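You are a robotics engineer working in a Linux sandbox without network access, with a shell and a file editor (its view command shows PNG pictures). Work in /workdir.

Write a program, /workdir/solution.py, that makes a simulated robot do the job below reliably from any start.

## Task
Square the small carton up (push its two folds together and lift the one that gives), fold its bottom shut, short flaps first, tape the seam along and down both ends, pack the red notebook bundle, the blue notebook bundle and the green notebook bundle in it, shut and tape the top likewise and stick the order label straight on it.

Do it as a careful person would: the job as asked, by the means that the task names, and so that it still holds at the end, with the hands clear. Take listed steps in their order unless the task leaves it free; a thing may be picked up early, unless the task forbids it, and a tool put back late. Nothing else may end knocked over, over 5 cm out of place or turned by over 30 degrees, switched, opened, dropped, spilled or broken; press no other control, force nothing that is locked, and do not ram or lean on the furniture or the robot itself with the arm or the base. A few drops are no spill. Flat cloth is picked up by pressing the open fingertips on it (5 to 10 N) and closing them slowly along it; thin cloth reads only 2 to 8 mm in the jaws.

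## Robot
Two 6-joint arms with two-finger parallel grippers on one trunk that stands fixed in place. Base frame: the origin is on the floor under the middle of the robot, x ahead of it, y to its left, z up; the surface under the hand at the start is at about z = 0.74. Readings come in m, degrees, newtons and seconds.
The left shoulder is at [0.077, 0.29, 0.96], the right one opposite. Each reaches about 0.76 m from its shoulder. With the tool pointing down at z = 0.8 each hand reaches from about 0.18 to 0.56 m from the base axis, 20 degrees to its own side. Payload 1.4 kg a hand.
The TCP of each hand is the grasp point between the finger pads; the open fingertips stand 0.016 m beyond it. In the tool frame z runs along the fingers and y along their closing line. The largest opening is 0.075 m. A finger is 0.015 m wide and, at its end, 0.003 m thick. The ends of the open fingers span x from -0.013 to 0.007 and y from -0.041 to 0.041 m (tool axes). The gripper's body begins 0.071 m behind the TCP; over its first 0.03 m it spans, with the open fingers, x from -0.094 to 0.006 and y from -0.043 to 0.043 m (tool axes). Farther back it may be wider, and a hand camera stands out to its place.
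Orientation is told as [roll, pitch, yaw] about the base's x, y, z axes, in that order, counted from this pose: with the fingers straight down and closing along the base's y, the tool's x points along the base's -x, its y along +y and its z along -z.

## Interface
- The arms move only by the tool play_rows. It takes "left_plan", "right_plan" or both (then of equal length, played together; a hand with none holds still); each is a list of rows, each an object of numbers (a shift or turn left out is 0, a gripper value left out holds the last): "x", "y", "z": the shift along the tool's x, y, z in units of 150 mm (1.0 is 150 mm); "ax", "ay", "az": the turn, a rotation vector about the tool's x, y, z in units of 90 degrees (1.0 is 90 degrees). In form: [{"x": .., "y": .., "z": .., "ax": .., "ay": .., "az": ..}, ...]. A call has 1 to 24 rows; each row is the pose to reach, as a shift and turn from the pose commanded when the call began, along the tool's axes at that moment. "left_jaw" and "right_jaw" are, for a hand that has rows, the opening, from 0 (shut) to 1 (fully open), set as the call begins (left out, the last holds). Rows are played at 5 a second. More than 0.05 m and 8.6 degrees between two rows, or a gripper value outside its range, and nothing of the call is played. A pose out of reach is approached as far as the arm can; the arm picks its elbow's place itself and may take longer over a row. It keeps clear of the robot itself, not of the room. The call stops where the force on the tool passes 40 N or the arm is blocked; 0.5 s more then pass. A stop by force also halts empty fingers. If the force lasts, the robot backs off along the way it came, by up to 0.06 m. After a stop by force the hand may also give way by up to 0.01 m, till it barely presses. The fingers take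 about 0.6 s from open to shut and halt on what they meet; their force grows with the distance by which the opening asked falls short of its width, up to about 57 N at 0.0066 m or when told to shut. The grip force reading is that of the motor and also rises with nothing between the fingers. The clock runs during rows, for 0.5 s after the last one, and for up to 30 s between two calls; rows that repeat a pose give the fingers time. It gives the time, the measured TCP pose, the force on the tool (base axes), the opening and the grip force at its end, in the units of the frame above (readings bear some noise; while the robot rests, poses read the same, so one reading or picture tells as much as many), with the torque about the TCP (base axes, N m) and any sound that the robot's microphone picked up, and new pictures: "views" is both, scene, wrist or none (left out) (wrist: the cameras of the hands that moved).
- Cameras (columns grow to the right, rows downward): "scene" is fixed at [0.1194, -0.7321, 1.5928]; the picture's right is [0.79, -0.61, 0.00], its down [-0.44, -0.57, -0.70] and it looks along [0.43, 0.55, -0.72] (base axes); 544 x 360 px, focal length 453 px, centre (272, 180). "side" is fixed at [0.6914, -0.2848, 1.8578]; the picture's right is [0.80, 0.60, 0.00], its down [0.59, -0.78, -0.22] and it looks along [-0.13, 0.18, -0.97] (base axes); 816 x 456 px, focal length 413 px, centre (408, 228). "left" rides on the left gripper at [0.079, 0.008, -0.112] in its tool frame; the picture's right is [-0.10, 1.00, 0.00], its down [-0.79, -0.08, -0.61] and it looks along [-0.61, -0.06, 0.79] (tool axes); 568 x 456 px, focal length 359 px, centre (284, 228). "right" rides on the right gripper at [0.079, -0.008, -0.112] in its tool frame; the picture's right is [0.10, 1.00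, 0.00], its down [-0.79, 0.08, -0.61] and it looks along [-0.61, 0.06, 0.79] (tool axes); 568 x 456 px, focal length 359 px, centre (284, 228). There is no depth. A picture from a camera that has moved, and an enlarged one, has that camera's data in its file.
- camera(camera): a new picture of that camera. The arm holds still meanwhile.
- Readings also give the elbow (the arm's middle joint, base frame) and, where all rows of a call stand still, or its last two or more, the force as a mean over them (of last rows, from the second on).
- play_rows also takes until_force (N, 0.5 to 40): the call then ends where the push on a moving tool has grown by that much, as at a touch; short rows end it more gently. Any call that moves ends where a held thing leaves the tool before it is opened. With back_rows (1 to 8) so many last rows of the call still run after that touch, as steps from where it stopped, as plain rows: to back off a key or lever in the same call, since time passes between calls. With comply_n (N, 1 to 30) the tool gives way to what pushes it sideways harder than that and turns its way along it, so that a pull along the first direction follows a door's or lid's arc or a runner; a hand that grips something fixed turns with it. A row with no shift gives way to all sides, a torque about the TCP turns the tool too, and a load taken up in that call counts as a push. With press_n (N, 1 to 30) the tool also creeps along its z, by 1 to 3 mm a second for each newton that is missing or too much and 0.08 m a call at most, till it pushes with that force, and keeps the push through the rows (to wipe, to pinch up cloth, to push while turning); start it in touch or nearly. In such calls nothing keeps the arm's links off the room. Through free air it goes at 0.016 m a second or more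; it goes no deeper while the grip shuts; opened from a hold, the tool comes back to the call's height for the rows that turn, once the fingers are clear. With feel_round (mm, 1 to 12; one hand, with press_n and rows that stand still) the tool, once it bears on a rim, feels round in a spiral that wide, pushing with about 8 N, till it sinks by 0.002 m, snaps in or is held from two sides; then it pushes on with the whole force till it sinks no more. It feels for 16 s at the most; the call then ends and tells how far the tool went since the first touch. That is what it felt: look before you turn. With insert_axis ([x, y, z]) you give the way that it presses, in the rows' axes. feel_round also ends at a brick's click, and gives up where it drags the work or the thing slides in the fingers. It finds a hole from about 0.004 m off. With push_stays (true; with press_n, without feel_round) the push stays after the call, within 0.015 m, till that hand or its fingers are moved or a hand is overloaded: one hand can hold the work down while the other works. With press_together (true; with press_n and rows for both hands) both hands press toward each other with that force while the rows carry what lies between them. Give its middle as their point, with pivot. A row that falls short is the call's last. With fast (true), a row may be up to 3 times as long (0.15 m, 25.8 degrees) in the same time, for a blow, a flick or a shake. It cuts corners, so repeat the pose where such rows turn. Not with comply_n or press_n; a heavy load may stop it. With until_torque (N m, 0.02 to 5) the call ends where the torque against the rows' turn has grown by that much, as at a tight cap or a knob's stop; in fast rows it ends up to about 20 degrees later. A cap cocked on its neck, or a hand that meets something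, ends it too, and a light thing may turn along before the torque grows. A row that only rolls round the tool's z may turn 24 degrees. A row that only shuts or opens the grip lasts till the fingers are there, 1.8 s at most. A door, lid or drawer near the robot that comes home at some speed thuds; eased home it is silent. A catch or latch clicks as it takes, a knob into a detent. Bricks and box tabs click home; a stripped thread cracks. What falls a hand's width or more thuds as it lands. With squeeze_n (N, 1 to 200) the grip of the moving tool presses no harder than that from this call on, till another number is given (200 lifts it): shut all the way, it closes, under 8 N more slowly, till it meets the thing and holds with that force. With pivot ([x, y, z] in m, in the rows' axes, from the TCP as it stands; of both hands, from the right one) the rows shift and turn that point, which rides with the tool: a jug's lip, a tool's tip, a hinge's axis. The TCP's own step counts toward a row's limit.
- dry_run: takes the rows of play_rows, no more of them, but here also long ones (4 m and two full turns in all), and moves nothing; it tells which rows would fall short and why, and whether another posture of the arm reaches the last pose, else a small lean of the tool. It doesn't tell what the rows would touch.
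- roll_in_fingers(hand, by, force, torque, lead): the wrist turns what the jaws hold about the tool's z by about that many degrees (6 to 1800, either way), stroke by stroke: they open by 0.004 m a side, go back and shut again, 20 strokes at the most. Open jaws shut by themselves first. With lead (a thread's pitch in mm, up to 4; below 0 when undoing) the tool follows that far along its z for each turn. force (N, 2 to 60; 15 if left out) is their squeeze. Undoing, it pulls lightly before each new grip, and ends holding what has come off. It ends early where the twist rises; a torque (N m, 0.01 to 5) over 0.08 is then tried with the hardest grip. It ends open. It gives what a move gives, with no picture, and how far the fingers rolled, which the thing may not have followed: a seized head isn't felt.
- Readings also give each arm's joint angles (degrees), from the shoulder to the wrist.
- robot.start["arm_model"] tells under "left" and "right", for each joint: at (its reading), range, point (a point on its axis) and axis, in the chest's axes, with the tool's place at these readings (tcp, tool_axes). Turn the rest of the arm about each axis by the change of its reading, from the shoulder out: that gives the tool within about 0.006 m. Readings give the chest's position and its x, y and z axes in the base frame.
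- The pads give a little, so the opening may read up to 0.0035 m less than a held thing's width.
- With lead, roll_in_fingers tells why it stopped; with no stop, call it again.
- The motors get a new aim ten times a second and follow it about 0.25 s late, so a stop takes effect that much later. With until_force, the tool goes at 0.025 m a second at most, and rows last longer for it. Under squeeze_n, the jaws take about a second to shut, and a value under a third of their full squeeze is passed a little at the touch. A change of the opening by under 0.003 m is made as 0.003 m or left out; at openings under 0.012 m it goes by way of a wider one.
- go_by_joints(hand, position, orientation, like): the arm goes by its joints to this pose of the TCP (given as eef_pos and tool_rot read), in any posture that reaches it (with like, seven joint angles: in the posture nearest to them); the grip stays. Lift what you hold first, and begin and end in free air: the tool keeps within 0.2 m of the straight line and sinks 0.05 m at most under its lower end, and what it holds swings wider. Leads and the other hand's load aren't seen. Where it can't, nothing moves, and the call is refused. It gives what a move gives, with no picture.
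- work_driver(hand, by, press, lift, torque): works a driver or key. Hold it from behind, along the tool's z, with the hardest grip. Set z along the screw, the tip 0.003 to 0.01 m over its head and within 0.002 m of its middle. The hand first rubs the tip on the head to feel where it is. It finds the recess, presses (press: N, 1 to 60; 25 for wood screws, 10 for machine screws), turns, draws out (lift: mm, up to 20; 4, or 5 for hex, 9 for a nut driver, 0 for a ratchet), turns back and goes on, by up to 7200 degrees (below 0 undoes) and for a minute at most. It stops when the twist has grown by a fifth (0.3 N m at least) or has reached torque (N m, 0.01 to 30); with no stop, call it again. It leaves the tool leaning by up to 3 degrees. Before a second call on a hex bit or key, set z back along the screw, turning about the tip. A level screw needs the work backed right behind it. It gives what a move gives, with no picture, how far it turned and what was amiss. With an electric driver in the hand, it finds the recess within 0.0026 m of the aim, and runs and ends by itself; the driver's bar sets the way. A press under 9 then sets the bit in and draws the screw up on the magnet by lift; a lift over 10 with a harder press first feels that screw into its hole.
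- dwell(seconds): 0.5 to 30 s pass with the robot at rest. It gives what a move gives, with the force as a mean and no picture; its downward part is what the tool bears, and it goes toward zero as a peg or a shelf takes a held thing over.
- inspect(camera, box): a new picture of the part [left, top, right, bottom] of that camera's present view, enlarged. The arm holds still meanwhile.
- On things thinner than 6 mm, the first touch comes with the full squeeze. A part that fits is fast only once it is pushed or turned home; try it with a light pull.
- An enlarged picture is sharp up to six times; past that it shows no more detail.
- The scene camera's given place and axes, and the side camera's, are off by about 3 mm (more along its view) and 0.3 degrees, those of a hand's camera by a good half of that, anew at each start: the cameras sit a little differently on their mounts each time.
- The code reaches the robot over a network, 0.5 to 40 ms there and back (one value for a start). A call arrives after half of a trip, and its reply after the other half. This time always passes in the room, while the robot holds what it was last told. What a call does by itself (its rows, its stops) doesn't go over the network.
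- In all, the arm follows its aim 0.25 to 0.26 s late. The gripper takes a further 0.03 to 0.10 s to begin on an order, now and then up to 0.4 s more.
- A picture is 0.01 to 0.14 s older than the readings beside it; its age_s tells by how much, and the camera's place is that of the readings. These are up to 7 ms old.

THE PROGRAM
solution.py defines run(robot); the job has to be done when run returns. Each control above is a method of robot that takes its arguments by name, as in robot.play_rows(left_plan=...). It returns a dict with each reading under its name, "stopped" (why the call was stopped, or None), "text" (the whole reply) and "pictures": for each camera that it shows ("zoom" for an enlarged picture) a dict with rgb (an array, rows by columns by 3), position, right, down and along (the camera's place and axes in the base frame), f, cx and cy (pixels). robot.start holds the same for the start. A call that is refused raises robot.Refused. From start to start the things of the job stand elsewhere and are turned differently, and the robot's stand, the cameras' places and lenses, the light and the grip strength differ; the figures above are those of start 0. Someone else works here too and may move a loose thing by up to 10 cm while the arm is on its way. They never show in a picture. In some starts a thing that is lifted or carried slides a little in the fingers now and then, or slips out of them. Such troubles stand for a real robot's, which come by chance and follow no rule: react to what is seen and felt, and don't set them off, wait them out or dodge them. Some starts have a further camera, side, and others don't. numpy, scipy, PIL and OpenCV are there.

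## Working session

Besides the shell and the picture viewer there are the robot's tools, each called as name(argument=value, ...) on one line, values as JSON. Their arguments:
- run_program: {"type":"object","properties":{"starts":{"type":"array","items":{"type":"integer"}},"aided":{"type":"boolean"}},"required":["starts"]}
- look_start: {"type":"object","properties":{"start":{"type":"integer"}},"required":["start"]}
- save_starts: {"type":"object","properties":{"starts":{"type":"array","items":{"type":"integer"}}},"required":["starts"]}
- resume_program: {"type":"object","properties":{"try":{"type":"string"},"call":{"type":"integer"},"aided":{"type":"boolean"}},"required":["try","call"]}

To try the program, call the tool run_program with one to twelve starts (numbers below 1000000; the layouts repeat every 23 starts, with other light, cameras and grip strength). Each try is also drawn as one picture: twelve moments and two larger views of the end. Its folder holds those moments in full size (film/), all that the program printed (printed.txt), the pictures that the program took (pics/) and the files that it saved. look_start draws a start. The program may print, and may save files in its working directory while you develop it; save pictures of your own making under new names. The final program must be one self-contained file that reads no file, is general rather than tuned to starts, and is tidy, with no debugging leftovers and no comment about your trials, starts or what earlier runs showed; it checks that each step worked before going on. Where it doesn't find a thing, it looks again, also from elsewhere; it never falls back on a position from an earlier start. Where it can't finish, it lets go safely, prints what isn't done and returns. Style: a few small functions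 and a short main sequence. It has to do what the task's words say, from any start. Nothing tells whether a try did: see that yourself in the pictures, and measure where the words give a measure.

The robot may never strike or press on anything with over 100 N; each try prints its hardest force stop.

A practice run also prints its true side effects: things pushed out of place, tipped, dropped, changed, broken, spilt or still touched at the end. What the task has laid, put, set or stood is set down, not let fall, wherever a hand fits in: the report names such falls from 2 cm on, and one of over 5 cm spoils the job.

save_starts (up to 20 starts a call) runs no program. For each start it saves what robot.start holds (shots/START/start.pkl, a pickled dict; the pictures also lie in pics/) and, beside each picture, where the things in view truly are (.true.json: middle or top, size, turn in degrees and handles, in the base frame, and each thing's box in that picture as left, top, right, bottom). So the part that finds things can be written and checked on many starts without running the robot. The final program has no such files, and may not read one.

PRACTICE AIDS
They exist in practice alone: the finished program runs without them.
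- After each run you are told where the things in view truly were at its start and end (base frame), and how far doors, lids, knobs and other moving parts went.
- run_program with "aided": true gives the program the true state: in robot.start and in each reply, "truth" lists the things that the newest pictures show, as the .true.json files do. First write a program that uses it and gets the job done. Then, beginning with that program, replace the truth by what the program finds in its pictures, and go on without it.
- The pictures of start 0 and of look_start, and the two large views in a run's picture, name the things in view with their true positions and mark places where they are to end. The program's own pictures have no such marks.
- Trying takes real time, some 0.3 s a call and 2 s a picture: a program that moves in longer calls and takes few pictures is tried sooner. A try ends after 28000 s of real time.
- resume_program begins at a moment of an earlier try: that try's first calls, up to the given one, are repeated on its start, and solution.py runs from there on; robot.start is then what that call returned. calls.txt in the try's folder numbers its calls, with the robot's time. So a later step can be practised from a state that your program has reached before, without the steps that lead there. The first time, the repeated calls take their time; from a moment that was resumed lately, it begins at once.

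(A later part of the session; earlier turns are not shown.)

run_program(starts=[2,5,9,14,18,21,22], aided=true)

```text
start 2: the program crashed; ended at 71 s after 58 calls; force stops 0; side effects: none; picture: runs/051_start2/film.png
truly, at the start (base frame, m): small carton middle [0.435, -0.145, 0.742], turned -90.0 degrees; notebook bundle middle [0.307, 0.012, 0.786], turned 97.0 degrees; small carton inside top [0.385, -0.145, 0.823], turned -90.0 degrees; notebook bundle middle [0.405, 0.132, 0.786], turned -90.0 degrees; notebook bundle middle [0.492, 0.283, 0.786], turned 27.0 degrees; order label middle [0.59, 0.1, 0.815], turned -90.0 degrees; small carton left bottom flap middle [0.343, -0.115, 0.748], turned to 0.0 degrees (shut 90.0, open 0.0); small carton front bottom flap middle [0.339, -0.145, 0.742], turned to 0.0 degrees (shut 90.0, open 0.0); small carton left wall middle [0.435, -0.115, 0.748], turned to 2.0 degrees (shut 90.0, open 0.0); small carton back bottom flap middle [0.339, -0.305, 0.751], turned to 0.0 degrees (shut 90.0, open 0.0); small carton left top flap middle [0.527, -0.115, 0.748], turned to 0.0 degrees (shut 90.0, open 0.0); small carton right bottom flap middle [0.343, -0.335, 0.745], turned to -0.0 degrees (shut 90.0, open 0.0); small carton back wall middle [0.435, -0.305, 0.751], turned to 178.0 degrees (shut 90.0, open 0.0); small carton front top flap middle [0.531, -0.145, 0.742], turned to 0.0 degrees (shut 90.0, open 0.0); label feeder middle [0.616, 0.1, 0.777], turned -90.0 degrees; small carton right wall middle [0.435, -0.335, 0.745], turned to 2.0 degrees (shut 90.0, open 0.0)
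truly, at the end (base frame, m): small carton middle [0.435, -0.145, 0.742], turned -90.0 degrees; notebook bundle middle [0.307, 0.012, 0.786], turned 97.0 degrees; small carton inside top [0.385, -0.145, 0.823], turned -90.0 degrees; notebook bundle middle [0.405, 0.132, 0.786], turned -90.0 degrees; notebook bundle middle [0.492, 0.283, 0.786], turned 27.0 degrees; order label middle [0.59, 0.1, 0.815], turned -90.0 degrees; small carton right bottom flap middle [0.343, -0.335, 0.745], turned to -0.0 degrees (shut 90.0, open 0.0); small carton back bottom flap middle [0.339, -0.305, 0.751], turned to 0.0 degrees (shut 90.0, open 0.0); red tape gun middle [0.469, -0.566, 0.769], turned 10.0 degrees; small carton right wall middle [0.435, -0.335, 0.745], turned to 2.0 degrees (shut 90.0, open 0.0); small carton back wall middle [0.435, -0.305, 0.751], turned to 178.0 degrees (shut 90.0, open 0.0); parts bin middle [0.22, 0.64, 1.093], turned 0.0 degrees; small carton right top flap middle [0.527, -0.335, 0.745], turned to -0.0 degrees (shut 90.0, open 0.0)
truly, parts that move: small carton left bottom flap turns from 90 (shut) to 0 (open) degrees: 0 at the start, 0 to 0 on the way, 0 at the end; small carton front bottom flap turns from 90 (shut) to 0 (open) degrees: 0 at the start, 0 to 0 on the way, 0 at the end; small carton left wall turns from 90 (shut) to 0 (open) degrees: 2 at the start, 2 to 2 on the way, 2 at the end; small carton back bottom flap turns from 90 (shut) to 0 (open) degrees: 0 at the start, 0 to 0 on the way, 0 at the end; small carton left top flap turns from 90 (shut) to 0 (open) degrees: 0 at the start, 0 to 0 on the way, 0 at the end; small carton right bottom flap turns from 90 (shut) to 0 (open) degrees: -0 at the start, -0 to -0 on the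 way, -0 at the end; small carton back wall turns from 90 (shut) to 0 (open) degrees: 178 at the start, 178 to 178 on the way, 178 at the end; small carton front top flap turns from 90 (shut) to 0 (open) degrees: 0 at the start, 0 to 0 on the way, 0 at the end
[ 0.421 -0.219  2.   ] 0.9210505649840758 [ 0.435 -0.229 -0.264] 0.7987612750679158 [-0.967  0.273  0.022 -0.206 -2.311  0.799] [ 0.205  0.72  -0.425 -0.757  2.233  2.487]
Traceback (most recent call last):
  File "solution.py", line 617, in run
    mark('end')
    ~~~~^^^^^^^
  File "solution.py", line 631, in mark
    if type(TAP.r).__name__ != 'Fake': pickle.dump((TAP.last['time'], freeze(JOB)), open('state_%s.pkl' % name, 'wb'))
                                                    ~~~~~~~~^^^^^^^^
KeyError: 'time'

start 5: the program crashed; ended at 70 s after 58 calls; force stops 0; side effects: none; picture: runs/051_start5/film.png
truly, at the start (base frame, m): small carton middle [0.47, -0.159, 0.742], turned -86.0 degrees; notebook bundle middle [0.351, 0.031, 0.786], turned 10.0 degrees; small carton inside top [0.421, -0.162, 0.823], turned -86.0 degrees; notebook bundle middle [0.39, 0.181, 0.786], turned -175.0 degrees; notebook bundle middle [0.502, 0.194, 0.786], turned -68.0 degrees; order label middle [0.552, 0.049, 0.815], turned -72.0 degrees; small carton left bottom flap middle [0.376, -0.135, 0.748], turned to 0.0 degrees (shut 90.0, open 0.0); small carton front bottom flap middle [0.374, -0.166, 0.742], turned to 0.0 degrees (shut 90.0, open 0.0); small carton left wall middle [0.468, -0.129, 0.748], turned to 2.0 degrees (shut 90.0, open 0.0); small carton back bottom flap middle [0.385, -0.325, 0.751], turned to 0.0 degrees (shut 90.0, open 0.0); small carton right bottom flap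 middle [0.391, -0.355, 0.745], turned to -0.0 degrees (shut 90.0, open 0.0); small carton left top flap middle [0.56, -0.122, 0.748], turned to 0.0 degrees (shut 90.0, open 0.0); small carton back wall middle [0.482, -0.318, 0.751], turned to 178.0 degrees (shut 90.0, open 0.0); small carton front top flap middle [0.566, -0.152, 0.742], turned to 0.0 degrees (shut 90.0, open 0.0); small carton right wall middle [0.484, -0.348, 0.745], turned to 2.0 degrees (shut 90.0, open 0.0); label feeder middle [0.576, 0.057, 0.777], turned -72.0 degrees
truly, at the end (base frame, m): small carton middle [0.47, -0.159, 0.742], turned -86.0 degrees; notebook bundle middle [0.351, 0.031, 0.786], turned 10.0 degrees; small carton inside top [0.421, -0.162, 0.823], turned -86.0 degrees; notebook bundle middle [0.39, 0.181, 0.786], turned -175.0 degrees; notebook bundle middle [0.502, 0.194, 0.786], turned -68.0 degrees; order label middle [0.552, 0.049, 0.815], turned -72.0 degrees; small carton right bottom flap middle [0.391, -0.355, 0.745], turned to -0.0 degrees (shut 90.0, open 0.0); small carton back bottom flap middle [0.385, -0.325, 0.751], turned to 0.0 degrees (shut 90.0, open 0.0); parts bin middle [0.22, 0.59, 1.093], turned 0.0 degrees; small carton right wall middle [0.484, -0.348, 0.745], turned to 2.0 degrees (shut 90.0, open 0.0); red tape gun middle [0.5, -0.65, 0.769], turned -6.0 degrees; small carton back wall middle [0.482, -0.318, 0.751], turned to 178.0 degrees (shut 90.0, open 0.0); label feeder middle [0.576, 0.057, 0.777], turned -72.0 degrees; small carton right top flap middle [0.576, -0.342, 0.745], turned to -0.0 degrees (shut 90.0, open 0.0); small carton back top flap middle [0.578, -0.311, 0.751], turned to 0.0 degrees (shut 90.0, open 0.0)
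truly, parts that move: small carton left bottom flap turns from 90 (shut) to 0 (open) degrees: 0 at the start, 0 to 0 on the way, 0 at the end; small carton front bottom flap turns from 90 (shut) to 0 (open) degrees: 0 at the start, 0 to 0 on the way, 0 at the end; small carton left wall turns from 90 (shut) to 0 (open) degrees: 2 at the start, 2 to 2 on the way, 2 at the end; small carton back bottom flap turns from 90 (shut) to 0 (open) degrees: 0 at the start, 0 to 0 on the way, 0 at the end; small carton right bottom flap turns from 90 (shut) to 0 (open) degrees: -0 at the start, -0 to -0 on the way, -0 at the end; small carton left top flap turns from 90 (shut) to 0 (open) degrees: 0 at the start, 0 to 0 on the way, 0 at the end; small carton back wall turns from 90 (shut) to 0 (open) degrees: 178 at the start, 178 to 178 on the way, 178 at the end; small carton front top flap turns from 90 (shut) to 0 (open) degrees: 0 at the start, 0 to 0 on the way, 0 at the end
[ 0.477 -0.241  1.   ] 0.8945339845004653 [ 0.465 -0.254  1.636] 0.9126134036719901 [ 1.161  0.163  0.342 -3.01  -2.854  2.012] [-2.955  0.9   -0.301  3.116 -2.567 -5.067]
Traceback (most recent call last):
  File "solution.py", line 617, in run
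    mark('end')
    ~~~~^^^^^^^
  File "solution.py", line 631, in mark
    if type(TAP.r).__name__ != 'Fake': pickle.dump((TAP.last['time'], freeze(JOB)), open('state_%s.pkl' % name, 'wb'))
                                                    ~~~~~~~~^^^^^^^^
KeyError: 'time'

start 9: the program crashed; ended at 66 s after 58 calls; force stops 0; side effects: none; picture: runs/051_start9/film.png
truly, at the start (base frame, m): small carton middle [0.466, -0.25, 0.742], turned -96.0 degrees; notebook bundle middle [0.414, -0.061, 0.786], turned 62.0 degrees; small carton inside top [0.416, -0.245, 0.823], turned -96.0 degrees; notebook bundle middle [0.405, 0.032, 0.786], turned -90.0 degrees; notebook bundle middle [0.529, 0.142, 0.786], turned 141.0 degrees; order label middle [0.619, -0.046, 0.815], turned -78.0 degrees; small carton left bottom flap middle [0.377, -0.211, 0.748], turned to 0.0 degrees (shut 90.0, open 0.0); small carton front bottom flap middle [0.37, -0.241, 0.742], turned to 0.0 degrees (shut 90.0, open 0.0); small carton left wall middle [0.469, -0.22, 0.748], turned to 2.0 degrees (shut 90.0, open 0.0); small carton back bottom flap middle [0.354, -0.4, 0.751], turned to 0.0 degrees (shut 90.0, open 0.0); small carton back wall middle [0.45, -0.409, 0.751], turned to 178.0 degrees (shut 90.0, open 0.0); small carton left top flap middle [0.561, -0.229, 0.748], turned to 0.0 degrees (shut 90.0, open 0.0); small carton front top flap middle [0.562, -0.259, 0.742], turned to 0.0 degrees (shut 90.0, open 0.0); small carton back top flap middle [0.546, -0.418, 0.751], turned to 0.0 degrees (shut 90.0, open 0.0); label feeder middle [0.644, -0.041, 0.777], turned -78.0 degrees
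truly, at the end (base frame, m): small carton middle [0.466, -0.25, 0.742], turned -96.0 degrees; notebook bundle middle [0.414, -0.061, 0.786], turned 62.0 degrees; small carton inside top [0.416, -0.245, 0.823], turned -96.0 degrees; notebook bundle middle [0.405, 0.032, 0.786], turned -90.0 degrees; notebook bundle middle [0.529, 0.142, 0.786], turned 141.0 degrees; order label middle [0.619, -0.046, 0.815], turned -78.0 degrees; small carton back bottom flap middle [0.354, -0.4, 0.751], turned to 0.0 degrees (shut 90.0, open 0.0); red tape gun middle [0.493, -0.624, 0.769], turned -9.0 degrees; small carton back wall middle [0.45, -0.409, 0.751], turned to 178.0 degrees (shut 90.0, open 0.0); parts bin middle [0.22, 0.54, 1.093], turned 0.0 degrees; small carton back top flap middle [0.546, -0.418, 0.751], turned to 0.0 degrees (shut 90.0, open 0.0)
truly, parts that move: small carton left bottom flap turns from 90 (shut) to 0 (open) degrees: 0 at the start, 0 to 0 on the way, 0 at the end; small carton front bottom flap turns from 90 (shut) to 0 (open) degrees: 0 at the start, 0 to 0 on the way, 0 at the end; small carton left wall turns from 90 (shut) to 0 (open) degrees: 2 at the start, 2 to 2 on the way, 2 at the end; small carton back bottom flap turns from 90 (shut) to 0 (open) degrees: 0 at the start, 0 to 0 on the way, 0 at the end; small carton back wall turns from 90 (shut) to 0 (open) degrees: 178 at the start, 178 to 178 on the way, 178 at the end; small carton left top flap turns from 90 (shut) to 0 (open) degrees: 0 at the start, 0 to 0 on the way, 0 at the end; small carton front top flap turns from 90 (shut) to 0 (open) degrees: 0 at the start, 0 to 0 on the way, 0 at the end; small carton back top flap turns from 90 (shut) to 0 (open) degrees: 0 at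 the start, 0 to 0 on the way, 0 at the end
[  0.454  -0.324 -10.5  ] 0.9272201363262806 [ 0.448 -0.342 -6.552] 0.8789262176763405 [ 0.83   0.099  0.383 -2.289 -1.543 -0.835] [-0.359  0.916 -0.43   2.563  1.67  -4.799]
Traceback (most recent call last):
  File "solution.py", line 617, in run
    mark('end')
    ~~~~^^^^^^^
  File "solution.py", line 631, in mark
    if type(TAP.r).__name__ != 'Fake': pickle.dump((TAP.last['time'], freeze(JOB)), open('state_%s.pkl' % name, 'wb'))
                                                    ~~~~~~~~^^^^^^^^
KeyError: 'time'

start 14: the program crashed; ended at 67 s after 58 calls; force stops 0; side effects: none; picture: runs/051_start14/film.png
truly, at the start (base frame, m): small carton middle [0.506, -0.133, 0.742], turned -69.0 degrees; notebook bundle middle [0.481, 0.057, 0.786], turned -80.0 degrees; small carton inside top [0.46, -0.15, 0.823], turned -69.0 degrees; notebook bundle middle [0.51, 0.154, 0.786], turned -96.0 degrees; notebook bundle middle [0.504, 0.302, 0.786], turned 67.0 degrees; order label middle [0.777, 0.134, 0.815], turned -112.0 degrees; small carton left bottom flap middle [0.409, -0.137, 0.748], turned to 0.0 degrees (shut 90.0, open 0.0); small carton front bottom flap middle [0.416, -0.167, 0.742], turned to 0.0 degrees (shut 90.0, open 0.0); small carton left wall middle [0.495, -0.104, 0.748], turned to 2.0 degrees (shut 90.0, open 0.0); small carton back bottom flap middle [0.473, -0.316, 0.751], turned to 0.0 degrees (shut 90.0, open 0.0); small carton left top flap middle [0.582, -0.072, 0.748], turned to 0.0 degrees (shut 90.0, open 0.0); small carton front top flap middle [0.596, -0.098, 0.742], turned to 0.0 degrees (shut 90.0, open 0.0); small carton back wall middle [0.563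, -0.282, 0.751], turned to 178.0 degrees (shut 90.0, open 0.0); small carton back top flap middle [0.653, -0.248, 0.751], turned to 0.0 degrees (shut 90.0, open 0.0)
truly, at the end (base frame, m): small carton middle [0.506, -0.133, 0.742], turned -69.0 degrees; notebook bundle middle [0.481, 0.057, 0.786], turned -80.0 degrees; small carton inside top [0.46, -0.15, 0.823], turned -69.0 degrees; notebook bundle middle [0.51, 0.154, 0.786], turned -96.0 degrees; notebook bundle middle [0.504, 0.302, 0.786], turned 67.0 degrees; order label middle [0.777, 0.134, 0.815], turned -112.0 degrees; small carton back bottom flap middle [0.473, -0.316, 0.751], turned to 0.0 degrees (shut 90.0, open 0.0); parts bin middle [0.37, 0.64, 1.093], turned 0.0 degrees; small carton back wall middle [0.563, -0.282, 0.751], turned to 178.0 degrees (shut 90.0, open 0.0); notebook middle [0.134, 0.624, 1.059], turned 90.0 degrees; notebook middle [0.134, 0.625, 1.043], turned 90.0 degrees; small carton front bottom flap middle [0.416, -0.167, 0.742], turned to 0.0 degrees (shut 90.0, open 0.0); notebook middle [0.134, 0.635, 1.051], turned -90.0 degrees; notebook middle [0.134, 0.635, 1.035], turned -90.0 degrees
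truly, parts that move: small carton left bottom flap turns from 90 (shut) to 0 (open) degrees: 0 at the start, 0 to 0 on the way, 0 at the end; small carton front bottom flap turns from 90 (shut) to 0 (open) degrees: 0 at the start, 0 to 0 on the way, 0 at the end; small carton left wall turns from 90 (shut) to 0 (open) degrees: 2 at the start, 2 to 2 on the way, 2 at the end; small carton back bottom flap turns from 90 (shut) to 0 (open) degrees: 0 at the start, 0 to 0 on the way, 0 at the end; small carton left top flap turns from 90 (shut) to 0 (open) degrees: 0 at the start, 0 to 0 on the way, 0 at the end; small carton front top flap turns from 90 (shut) to 0 (open) degrees: 0 at the start, 0 to 0 on the way, 0 at the end; small carton back wall turns from 90 (shut) to 0 (open) degrees: 178 at the start, 178 to 178 on the way, 178 at the end; small carton back top flap turns from 90 (shut) to 0 (open) degrees: 0 at the start, 0 to 0 on the way, 0 at the end
[ 0.536 -0.194 24.   ] 0.889394585881572 [ 0.53  -0.216 20.668] 0.80902515977064 [ 0.529 -0.204  0.624 -1.406  0.029  1.378] [-0.788 -0.057  0.397  0.885  1.281  3.061]
Traceback (most recent call last):
  File "solution.py", line 617, in run
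    mark('end')
    ~~~~^^^^^^^
  File "solution.py", line 631, in mark
    if type(TAP.r).__name__ != 'Fake': pickle.dump((TAP.last['time'], freeze(JOB)), open('state_%s.pkl' % name, 'wb'))
                                                    ~~~~~~~~^^^^^^^^
KeyError: 'time'

start 18: the program crashed; ended at 69 s after 58 calls; force stops 0; side effects: none; picture: runs/051_start18/film.png
truly, at the start (base frame, m): small carton middle [0.37, -0.079, 0.742], turned -97.0 degrees; notebook bundle middle [0.525, 0.337, 0.786], turned -83.0 degrees; small carton inside top [0.32, -0.073, 0.823], turned -97.0 degrees; notebook bundle middle [0.405, 0.162, 0.786], turned -46.0 degrees; notebook bundle middle [0.361, 0.326, 0.786], turned -76.0 degrees; order label middle [0.625, 0.206, 0.815], turned -98.0 degrees; small carton left bottom flap middle [0.281, -0.038, 0.748], turned to 0.0 degrees (shut 90.0, open 0.0); small carton front bottom flap middle [0.274, -0.068, 0.742], turned to 0.0 degrees (shut 90.0, open 0.0); small carton left wall middle [0.373, -0.049, 0.748], turned to 2.0 degrees (shut 90.0, open 0.0); small carton back bottom flap middle [0.255, -0.227, 0.751], turned to 0.0 degrees (shut 90.0, open 0.0); small carton left top flap middle [0.465, -0.06, 0.748], turned to 0.0 degrees (shut 90.0, open 0.0); small carton back wall middle [0.351, -0.238, 0.751], turned to 178.0 degrees (shut 90.0, open 0.0); small carton front top flap middle [0.465, -0.09, 0.742], turned to 0.0 degrees (shut 90.0, open 0.0); small carton back top flap middle [0.447, -0.249, 0.751], turned to 0.0 degrees (shut 90.0, open 0.0); label feeder middle [0.65, 0.202, 0.777], turned -98.0 degrees
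truly, at the end (base frame, m): small carton middle [0.37, -0.079, 0.742], turned -97.0 degrees; notebook bundle middle [0.525, 0.337, 0.786], turned -83.0 degrees; small carton inside top [0.32, -0.073, 0.823], turned -97.0 degrees; notebook bundle middle [0.405, 0.162, 0.786], turned -46.0 degrees; notebook bundle middle [0.361, 0.326, 0.786], turned -76.0 degrees; order label middle [0.625, 0.206, 0.815], turned -98.0 degrees; small carton back bottom flap middle [0.255, -0.227, 0.751], turned to 0.0 degrees (shut 90.0, open 0.0); small carton right wall middle [0.347, -0.268, 0.745], turned to 2.0 degrees (shut 90.0, open 0.0); small carton back wall middle [0.351, -0.238, 0.751], turned to 178.0 degrees (shut 90.0, open 0.0); small carton right top flap middle [0.439, -0.279, 0.745], turned to -0.0 degrees (shut 90.0, open 0.0); small carton back top flap middle [0.447, -0.249, 0.751], turned to 0.0 degrees (shut 90.0, open 0.0); red tape gun middle [0.515, -0.416, 0.769], turned 10.0 degrees
truly, parts that move: small carton left bottom flap turns from 90 (shut) to 0 (open) degrees: 0 at the start, 0 to 0 on the way, 0 at the end; small carton front bottom flap turns from 90 (shut) to 0 (open) degrees: 0 at the start, 0 to 0 on the way, 0 at the end; small carton left wall turns from 90 (shut) to 0 (open) degrees: 2 at the start, 2 to 2 on the way, 2 at the end; small carton back bottom flap turns from 90 (shut) to 0 (open) degrees: 0 at the start, 0 to 0 on the way, 0 at the end; small carton left top flap turns from 90 (shut) to 0 (open) degrees: 0 at the start, 0 to 0 on the way, 0 at the end; small carton back wall turns from 90 (shut) to 0 (open) degrees: 178 at the start, 178 to 178 on the way, 178 at the end; small carton front top flap turns from 90 (shut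) to 0 (open) degrees: 0 at the start, 0 to 0 on the way, 0 at the end; small carton back top flap turns from 90 (shut) to 0 (open) degrees: 0 at the start, 0 to 0 on the way, 0 at the end
[ 0.351 -0.155 -5.   ] 0.9462130454465238 [ 0.359 -0.156 -5.578] 0.8290700935465957 [-2.68   0.571  0.603  2.816 -1.673  1.623] [ 1.15   0.115 -0.272 -0.5    1.514  0.924]
Traceback (most recent call last):
  File "solution.py", line 617, in run
    mark('end')
    ~~~~^^^^^^^
  File "solution.py", line 631, in mark
    if type(TAP.r).__name__ != 'Fake': pickle.dump((TAP.last['time'], freeze(JOB)), open('state_%s.pkl' % name, 'wb'))
                                                    ~~~~~~~~^^^^^^^^
KeyError: 'time'

start 21: the program crashed; ended at 72 s after 58 calls; force stops 0; side effects: none; picture: runs/051_start21/film.png
truly, at the start (base frame, m): small carton middle [0.492, -0.042, 0.742], turned -108.0 degrees; notebook bundle middle [0.342, 0.143, 0.786], turned -71.0 degrees; small carton inside top [0.445, -0.027, 0.823], turned -108.0 degrees; notebook bundle middle [0.341, 0.307, 0.786], turned 167.0 degrees; notebook bundle middle [0.492, 0.345, 0.786], turned -21.0 degrees; order label middle [0.628, 0.191, 0.815], turned -98.0 degrees; small carton front bottom flap middle [0.4, -0.013, 0.742], turned to 0.0 degrees (shut 90.0, open 0.0); small carton left bottom flap middle [0.413, 0.015, 0.748], turned to 0.0 degrees (shut 90.0, open 0.0); small carton back bottom flap middle [0.352, -0.165, 0.751], turned to 0.0 degrees (shut 90.0, open 0.0); small carton right bottom flap middle [0.346, -0.195, 0.745], turned to -0.0 degrees (shut 90.0, open 0.0); small carton left wall middle [0.501, -0.013, 0.748], turned to 2.0 degrees (shut 90.0, open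 0.0); small carton back wall middle [0.444, -0.194, 0.751], turned to 178.0 degrees (shut 90.0, open 0.0); small carton right wall middle [0.434, -0.223, 0.745], turned to 2.0 degrees (shut 90.0, open 0.0); small carton left top flap middle [0.589, -0.041, 0.748], turned to 0.0 degrees (shut 90.0, open 0.0); small carton front top flap middle [0.584, -0.071, 0.742], turned to 0.0 degrees (shut 90.0, open 0.0); small carton back top flap middle [0.535, -0.224, 0.751], turned to 0.0 degrees (shut 90.0, open 0.0)
truly, at the end (base frame, m): small carton middle [0.492, -0.042, 0.742], turned -108.0 degrees; notebook bundle middle [0.342, 0.143, 0.786], turned -71.0 degrees; small carton inside top [0.445, -0.027, 0.823], turned -108.0 degrees; notebook bundle middle [0.341, 0.307, 0.786], turned 167.0 degrees; notebook bundle middle [0.492, 0.345, 0.786], turned -21.0 degrees; order label middle [0.628, 0.191, 0.815], turned -98.0 degrees; red tape gun middle [0.452, -0.511, 0.769], turned -8.0 degrees; small carton right bottom flap middle [0.346, -0.195, 0.745], turned to -0.0 degrees (shut 90.0, open 0.0); small carton right wall middle [0.434, -0.223, 0.745], turned to 2.0 degrees (shut 90.0, open 0.0); small carton back bottom flap middle [0.352, -0.165, 0.751], turned to 0.0 degrees (shut 90.0, open 0.0); small carton back wall middle [0.444, -0.194, 0.751], turned to 178.0 degrees (shut 90.0, open 0.0); small carton right top flap middle [0.523, -0.251, 0.745], turned to -0.0 degrees (shut 90.0, open 0.0); parts bin middle [0.22, 0.74, 1.093], turned 0.0 degrees; small carton back top flap middle [0.535, -0.224, 0.751], turned to 0.0 degrees (shut 90.0, open 0.0)
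truly, parts that move: small carton front bottom flap turns from 90 (shut) to 0 (open) degrees: 0 at the start, 0 to 0 on the way, 0 at the end; small carton left bottom flap turns from 90 (shut) to 0 (open) degrees: 0 at the start, 0 to 0 on the way, 0 at the end; small carton back bottom flap turns from 90 (shut) to 0 (open) degrees: 0 at the start, 0 to 0 on the way, 0 at the end; small carton right bottom flap turns from 90 (shut) to 0 (open) degrees: -0 at the start, -0 to -0 on the way, -0 at the end; small carton left wall turns from 90 (shut) to 0 (open) degrees: 2 at the start, 2 to 2 on the way, 2 at the end; small carton back wall turns from 90 (shut) to 0 (open) degrees: 178 at the start, 178 to 178 on the way, 178 at the end; small carton right wall turns from 90 (shut) to 0 (open) degrees: 2 at the start, 2 to 2 on the way, 2 at the end; small carton left top flap turns from 90 (shut) to 0 (open) degrees: 0 at the start, 0 to 0 on the way, 0 at the end
[  0.461  -0.115 -20.   ] 0.9368434062538623 [  0.462  -0.126 -17.978] 0.7579254948265647 [-0.522  0.221  0.391  0.714 -1.921  1.118] [-0.83   0.587 -0.09   1.583  0.392 -2.859]
Traceback (most recent call last):
  File "solution.py", line 617, in run
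    mark('end')
    ~~~~^^^^^^^
  File "solution.py", line 631, in mark
    if type(TAP.r).__name__ != 'Fake': pickle.dump((TAP.last['time'], freeze(JOB)), open('state_%s.pkl' % name, 'wb'))
                                                    ~~~~~~~~^^^^^^^^
KeyError: 'time'

start 22: the program crashed; ended at 66 s after 58 calls; force stops 0; side effects: none; picture: runs/051_start22/film.png
truly, at the start (base frame, m): small carton middle [0.449, -0.283, 0.742], turned -102.0 degrees; notebook bundle middle [0.368, -0.086, 0.786], turned 112.0 degrees; small carton inside top [0.401, -0.272, 0.823], turned -102.0 degrees; notebook bundle middle [0.42, 0.001, 0.786], turned -94.0 degrees; notebook bundle middle [0.41, 0.108, 0.786], turned 49.0 degrees; order label middle [0.634, 0.042, 0.815], turned -101.0 degrees; small carton left bottom flap middle [0.365, -0.234, 0.748], turned to 0.0 degrees (shut 90.0, open 0.0); small carton front bottom flap middle [0.355, -0.262, 0.742], turned to 0.0 degrees (shut 90.0, open 0.0); small carton back bottom flap middle [0.321, -0.418, 0.751], turned to 0.0 degrees (shut 90.0, open 0.0); small carton left wall middle [0.456, -0.253, 0.748], turned to 2.0 degrees (shut 90.0, open 0.0); small carton right bottom flap middle [0.318, -0.449, 0.745], turned to -0.0 degrees (shut 90.0, open 0.0); small carton back wall middle [0.415, -0.439, 0.751], turned to 178.0 degrees (shut 90.0, open 0.0); small carton right wall middle [0.408, -0.469, 0.745], turned to 2.0 degrees (shut 90.0, open 0.0); small carton left top flap middle [0.546, -0.273, 0.748], turned to 0.0 degrees (shut 90.0, open 0.0); small carton front top flap middle [0.543, -0.304, 0.742], turned to 0.0 degrees (shut 90.0, open 0.0); small carton back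 top flap middle [0.509, -0.46, 0.751], turned to 0.0 degrees (shut 90.0, open 0.0)
truly, at the end (base frame, m): small carton middle [0.449, -0.283, 0.742], turned -102.0 degrees; notebook bundle middle [0.368, -0.086, 0.786], turned 112.0 degrees; small carton inside top [0.401, -0.272, 0.823], turned -102.0 degrees; notebook bundle middle [0.42, 0.001, 0.786], turned -94.0 degrees; notebook bundle middle [0.41, 0.108, 0.786], turned 49.0 degrees; order label middle [0.634, 0.042, 0.815], turned -101.0 degrees; small carton right bottom flap middle [0.318, -0.449, 0.745], turned to -0.0 degrees (shut 90.0, open 0.0); small carton back bottom flap middle [0.321, -0.418, 0.751], turned to 0.0 degrees (shut 90.0, open 0.0); small carton right wall middle [0.408, -0.469, 0.745], turned to 2.0 degrees (shut 90.0, open 0.0); small carton back wall middle [0.415, -0.439, 0.751], turned to 178.0 degrees (shut 90.0, open 0.0); parts bin middle [0.27, 0.54, 1.093], turned 0.0 degrees; small carton right top flap middle [0.499, -0.488, 0.745], turned to -0.0 degrees (shut 90.0, open 0.0); small carton back top flap middle [0.509, -0.46, 0.751], turned to 0.0 degrees (shut 90.0, open 0.0); red tape gun middle [0.561, -0.661, 0.769], turned 16.0 degrees
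truly, parts that move: small carton left bottom flap turns from 90 (shut) to 0 (open) degrees: 0 at the start, 0 to 0 on the way, 0 at the end; small carton front bottom flap turns from 90 (shut) to 0 (open) degrees: 0 at the start, 0 to 0 on the way, 0 at the end; small carton back bottom flap turns from 90 (shut) to 0 (open) degrees: 0 at the start, 0 to 0 on the way, 0 at the end; small carton left wall turns from 90 (shut) to 0 (open) degrees: 2 at the start, 2 to 2 on the way, 2 at the end; small carton right bottom flap turns from 90 (shut) to 0 (open) degrees: -0 at the start, -0 to -0 on the way, -0 at the end; small carton back wall turns from 90 (shut) to 0 (open) degrees: 178 at the start, 178 to 178 on the way, 178 at the end; small carton right wall turns from 90 (shut) to 0 (open) degrees: 2 at the start, 2 to 2 on the way, 2 at the end; small carton left top flap turns from 90 (shut) to 0 (open) degrees: 0 at the start, 0 to 0 on the way, 0 at the end
[  0.415  -0.365 -11.   ] 0.9064451725197092 [  0.441  -0.361 -12.029] 1.050132220572643 [-0.616  0.181  0.263 -0.318  0.604 -2.084] [-0.293  0.031 -0.181 -2.484 -0.384 -1.719]
Traceback (most recent call last):
  File "solution.py", line 617, in run
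    mark('end')
    ~~~~^^^^^^^
  File "solution.py", line 631, in mark
    if type(TAP.r).__name__ != 'Fake': pickle.dump((TAP.last['time'], freeze(JOB)), open('state_%s.pkl' % name, 'wb'))
                                                    ~~~~~~~~^^^^^^^^
KeyError: 'time'
```

```bash
cd /workdir && ls && ls src dev runs | head -120 && wc -l src/*.py dev/*.py
```

```text
dev
last.sh
mont.py
pics
runs
shots
solution.py
src
start0
dev:
b.py
base.py
cal.py
cal2.py
fake.py
fake2.py
harness.py
lib.py
long.py
long2.py
mk.py
off.py
short.py
sq.py
stage.py
stubs.py
tapehead.py
turn.py

runs:
003_start9
004_start9
005_start2
006_start2
007_start2
008_start2
009_start2
010_start2
011_start2
012_start2
013_start2
014_start2
015_start2
016_start2
017_start2
018_start2
019_start2
020_start2
021_start2
022_start2
023_start2
024_start21
025_start21
026_start2
027_start2
028_start2
029_start2
030_start2
031_start2
032_start2
033_start2
034_start2
035_start2
036_start2
037_start2
038_start2
039_start2
040_start2
041_start2
042_start2
043_start2
044_start2
045_start2
046_start2
047_start2
048_start2
049_start2
049_start5
050_start2
050_start25
050_start48
051_start14
051_start18
051_start2
051_start21
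051_start22
051_start5
051_start9

src:
1_core.py
2_shapes.py
3_vision.py
4_find.py
  294 src/1_core.py
   49 src/2_shapes.py
  180 src/3_vision.py
   55 src/4_find.py
   10 dev/b.py
  228 dev/base.py
   40 dev/cal.py
   29 dev/cal2.py
   42 dev/fake.py
   66 dev/fake2.py
   55 dev/harness.py
   22 dev/lib.py
   22 dev/long.py
   18 dev/long2.py
   18 dev/mk.py
   31 dev/off.py
   12 dev/short.py
   26 dev/sq.py
    8 dev/stage.py
    1 dev/stubs.py
   15 dev/tapehead.py
   15 dev/turn.py
 1236 total
```

```bash
cd /workdir && cat src/1_core.py
```

```text
"""Makes up a small carton, packs three notebook bundles in it, tapes it shut and labels it.

Lengths are in metres, angles in degrees and forces in newtons.
"""
from collections import namedtuple
from itertools import product

import cv2
import numpy as np
from scipy import ndimage
from scipy.optimize import least_squares
from scipy.spatial.transform import Rotation

X, Y, Z = np.eye(3)
ZERO = np.zeros(3)
SIDE = {"left": 1, "right": -1}
TABLE = 0.74
POINTING_DOWN = np.diag([-1.0, 1.0, -1.0])
FINGERTIP = 0.014 * Z
WIDE = 0.075


class Failed(Exception):
    """A step did not work."""


# ---------------------------------------------------------------- geometry

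def sin(angle):
    return np.sin(np.radians(angle))


def cos(angle):
    return np.cos(np.radians(angle))


def norm(v):
    return np.linalg.norm(v, axis=-1)


def unit(v):
    return np.asarray(v, float) / norm(v)


def heading(v):
    return np.degrees(np.arctan2(v[1], v[0]))


def wrap(angle, period=360):
    return (angle + period / 2) % period - period / 2


def rot(axis, angle):
    return cv2.Rodrigues(np.radians(angle) * axis)[0]


def rotvec(R):
    return Rotation.from_matrix(R).as_rotvec(degrees=True)


def axes(z, x):
    """Axes with the given z, and x as near to the given one as can be."""
    y = unit(np.cross(z, x))
    return np.column_stack([np.cross(y, unit(z)), y, unit(z)])


class Pose(namedtuple("Pose", "p R push", defaults=(np.eye(3), ZERO))):
    """A place and its axes; as a hand's aim, also the force that the hand is to exert there."""

    def __matmul__(self, other):
        return Pose(self.at(other.p), self.R @ other.R, self.R @ other.push)

    def at(self, points):
        return self.p + np.asarray(points) @ self.R.T

    def local(self, points):
        return (np.asarray(points) - self.p) @ self.R

    def inverse(self):
        return Pose(self.local(ZERO), self.R.T)

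    def shifted(self, by):
        return self._replace(p=self.p + np.asarray(by))

    def pushing(self, force):
        return self._replace(push=np.asarray(force, float))

    def toward(self, other, t):
        return Pose(self.p + t * (other.p - self.p), self.R @ rot(rotvec(self.R.T @ other.R), t),
                    self.push + t * (other.push - self.push))

    def steps_to(self, other, length, angle):
        return max(norm(other.p - self.p) / length, norm(rotvec(self.R.T @ other.R)) / angle)

    @property
    def yaw(self):
        return heading(self.R[:, 0])


def on_table(x, y, yaw, height=0.0):
    return Pose(np.array([x, y, TABLE + height]), rot(Z, yaw))


def block(*spans):
    """The corners of a block that spans these x, y and z."""
    return np.array(list(product(*spans)), float)


def outside(points, corners):
    """How far points lie outside a block (below zero inside it)."""
    over = np.maximum(corners.min(0) - points, points - corners.max(0))
    return norm(np.maximum(over, 0)) + np.minimum(over.max(-1), 0)


# ---------------------------------------------------------------- arms

class Arm:
    """One arm: its kinematics, the errors of its joints and what it has last been told.

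    Aims are those of its working point: the fingertip, or a point of the thing that it holds.
    """
    STIFFNESS = np.radians([50, 70, 70, 12, 9, 9])
    FRICTION_LAG = np.array([0.35, 0.55, 0.52, 0.65, 0.47, 0.37])
    JOINTS = [0, 1, 3, 4, 5, 6]

    def __init__(self, name, start):
        model, chest = start["arm_model"][name], np.array(start["chest position"])
        self.name = name
        self.rest, self.limits, points, hinges = (np.array(model[key], float)[self.JOINTS]
                                                  for key in ("at", "range", "point", "axis"))
        self.points, self.hinges = points + chest, hinges / norm(hinges)[:, None]
        self.rest_tool = Pose(model["tcp"] + chest, axes(model["tool_axes"][2], model["tool_axes"][0]))
        self.error, self.camera_shift, self.lag = np.zeros(6), ZERO, np.zeros(6)
        self.point, self.weight, self.weight_at = FINGERTIP, 0.0, ZERO
        self.read(start)
        self.rebase()

    def chain(self, q):
        """The tool's pose, and each joint's point and axis, at these joint angles."""
        link, points, hinges = Pose(ZERO), [], []
        for point, hinge, angle in zip(self.points, self.hinges, q - self.rest):
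            points.append(link.at(point))
            hinges.append(link.R @ hinge)
            turn = link.R @ rot(hinge, angle)
            link = Pose(points[-1] - turn @ point, turn)
        return link @ self.rest_tool, np.array(points), np.array(hinges)

    def tool(self, q):
        return self.chain(q)[0]

    def working(self, q):
        return self.tool(q) @ Pose(self.point)

    def solve(self, aim, q, point=None, margin=3.0):
        """Joint angles near q that reach the aim; at a joint's limit its place counts before its axes."""
        low, high = self.limits.T + self.error + [[margin], [-margin]]
        for weight in [0.2] * 3 + [0.02] * 40:
            tool, points, hinges = self.chain(q)
            place = tool.at(self.point if point is None else point)
            miss = np.r_[aim.p - place, weight * np.radians(rotvec(aim.R @ tool.R.T))]
            jacobian = np.vstack([np.cross(hinges, place - points).T, weight * hinges.T])
            for _ in range(3):
                step = np.degrees(np.linalg.solve(jacobian.T @ jacobian + 1e-6 * np.eye(6), jacobian.T @ miss))
                jacobian[:, ((q <= low) & (step < 0)) | ((q >= high) & (step > 0))] = 0
            if abs(step).max() < 0.02:
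                break
            q = np.clip(q + step * min(1, 12 / abs(step).max()), low, high)
        return q

    def posture(self, aim):
        """Joint angles for an aim, wherever the arm is now."""
        base = heading(aim.p - self.points[0]) * self.hinges[0, 2]
        tries = [self.solve(aim, np.array([base, 20, 95, 30, 90, roll])) for roll in (0, -80, 80)]
        return min(tries, key=lambda q: round(self.working(q).steps_to(aim, 0.002, 2)))

    def read(self, reply):
        turn = Rotation.from_euler("xyz", reply[self.name + "_tool_rot"], degrees=True).as_matrix()
        self.reading = Pose(np.array(reply[self.name + "_eef_pos"]), turn @ POINTING_DOWN)
        self.q = np.array(reply[self.name + "_joint angles"])[self.JOINTS] + self.error
        self.width = reply[self.name + "_width"]
        self.force = np.array(reply[self.name + "_force"])

    def rebase(self):
        """After a stop, the robot counts rows from where the hand is."""
        self.told, self.aim_q, self.aim = self.reading, self.q, self.now
        self.told_q, self.trim = self.q - self.error, np.zeros(6)

    @property
    def now(self):
        return self.working(self.q)

    def carry(self, point=FINGERTIP, weight=0.0, weight_at=ZERO):
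        """Says what the hand holds, in the tool's axes; without arguments, nothing."""
        self.point, self.weight, self.weight_at, self.trim = point, weight, weight_at, np.zeros(6)
        self.aim = self.working(self.aim_q)

    def lead(self, q, push):
        """How far ahead of q the soft joints have to be told, to bear their load and to push."""
        tool, points, hinges = self.chain(q)
        loads = ((self.point, push), (self.weight_at, self.weight * Z))
        return sum(np.cross(hinges, tool.at(at) - points) @ force for at, force in loads) / self.STIFFNESS

    def orders(self, aims):
        """For each aim: itself, its joint angles, the lag by friction and the joint angles to ask for."""
        q, lag = self.aim_q, self.lag
        for aim in aims:
            before, q = q, self.solve(aim, q)
            if self.working(q).steps_to(aim, 0.008, 30) > 1:
                raise Failed(f"the {self.name} hand cannot reach {aim.p.round(2)}")
            lag = np.clip(lag + 4 * (q - before), -self.FRICTION_LAG, self.FRICTION_LAG)
            asked = q - self.error + lag + self.trim + self.lead(q, aim.push)
            yield aim, q, lag, np.clip(asked, self.limits[:, 0] + 1.5, self.limits[:, 1] - 1.5)

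    def row(self, asked):
        change = self.told.inverse() @ self.tool(asked)
        values = np.r_[change.p / 0.15, rotvec(change.R) / 90]
        return dict(zip(("x", "y", "z", "ax", "ay", "az"), values.tolist()))


class Hands:
    """Moves the two arms."""

    def __init__(self, robot):
        self.robot = robot
        self.left, self.right = Arm("left", robot.start), Arm("right", robot.start)
        self.heard = ""

    def __getitem__(self, name):
        return getattr(self, name)

    def go(self, left=None, right=None, step=0.03, wait=0, left_jaw=None, right_jaw=None, **options):
        """Moves through an aim or a list of aims a hand; jaws are openings. False if it was stopped."""
        ways = {arm: [arm.aim] + ([way] if isinstance(way, Pose) else list(way))
                for arm, way in ((self.left, left), (self.right, right)) if way is not None}
        aims = {arm: [] for arm in ways}
        for k in range(1, min(map(len, ways.values()))):
            count = int(max(max(way[k - 1].steps_to(way[k], step, 7), norm(way[k].push - way[k - 1].push) / 2.5)
                            for way in ways.values()) * 0.999) + 1
            for arm, way in ways.items():
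                aims[arm] += [way[k - 1].toward(way[k], (i + 1) / count) for i in range(count)]
        jaws = {"left_jaw": left_jaw, "right_jaw": right_jaw}
        options.update({key: float(width / WIDE) for key, width in jaws.items() if width is not None})
        orders = self.subdivide({arm: list(arm.orders(way + way[-1:] * wait)) for arm, way in aims.items()})
        return all(self.play({arm: rows[first:first + 24] for arm, rows in orders.items()}, options)
                   for first in range(0, min(map(len, orders.values())), 24))

    @staticmethod
    def subdivide(orders):
        """Puts in more rows where the step between two is longer than the robot takes."""
        rows, last = {arm: [] for arm in orders}, {arm: arm.told_q for arm in orders}
        for together in zip(*orders.values()):
            count = int(max(arm.tool(last[arm]).steps_to(arm.tool(order[3]), 0.044, 7.7)
                            for arm, order in zip(orders, together))) + 1
            for arm, order in zip(orders, together):
                rows[arm] += [(*order[:3], q) for q in np.linspace(last[arm], order[3], count + 1)[1:]]
                last[arm] = order[3]
        return rows

    def play(self, orders, options):
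        plans = {arm.name + "_plan": [arm.row(order[3]) for order in rows] for arm, rows in orders.items()}
        reply = self.robot.play_rows(**plans, **options)
        self.heard += reply.get("heard") or ""
        for arm, rows in orders.items():
            arm.aim, arm.aim_q, arm.lag, arm.told_q = rows[-1]
            arm.told = arm.tool(arm.told_q)
        cut_short = reply["stopped"] or "out of reach" in reply["text"]
        for arm in (self.left, self.right):
            arm.read(reply)
            if cut_short:
                arm.rebase()
        return not cut_short

    def both(self, pairs, **options):
        return self.go(*zip(*pairs), **options)

    def swing(self, name, aim, **options):
        """Goes to an aim through free air, each joint turning evenly."""
        arm = self[name]
        goal = arm.posture(aim)
        way = np.linspace(arm.aim_q, goal, int(abs(goal - arm.aim_q).max() / 5) + 2)[1:]
        return self.go(**{name: [arm.working(q) for q in way]}, **{"step": 0.04, **options})

    def grip(self, name, width, **options):
        """Sets the jaws where the hand is, and tells the opening that they come to."""
        self.go(**{name: self[name].aim, name + "_jaw": width}, wait=3, **options)
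        return self[name].width

    def settle(self, name):
        """In free air, takes out what the hand is still off its aim."""
        arm = self[name]
        for _ in range(3):
            if arm.now.steps_to(arm.working(arm.aim_q), 0.0015, 1.0) > 1:
                arm.trim = arm.trim + np.clip(0.8 * (arm.aim_q - arm.q), -3, 3)
                self.go(**{name: arm.aim})
```

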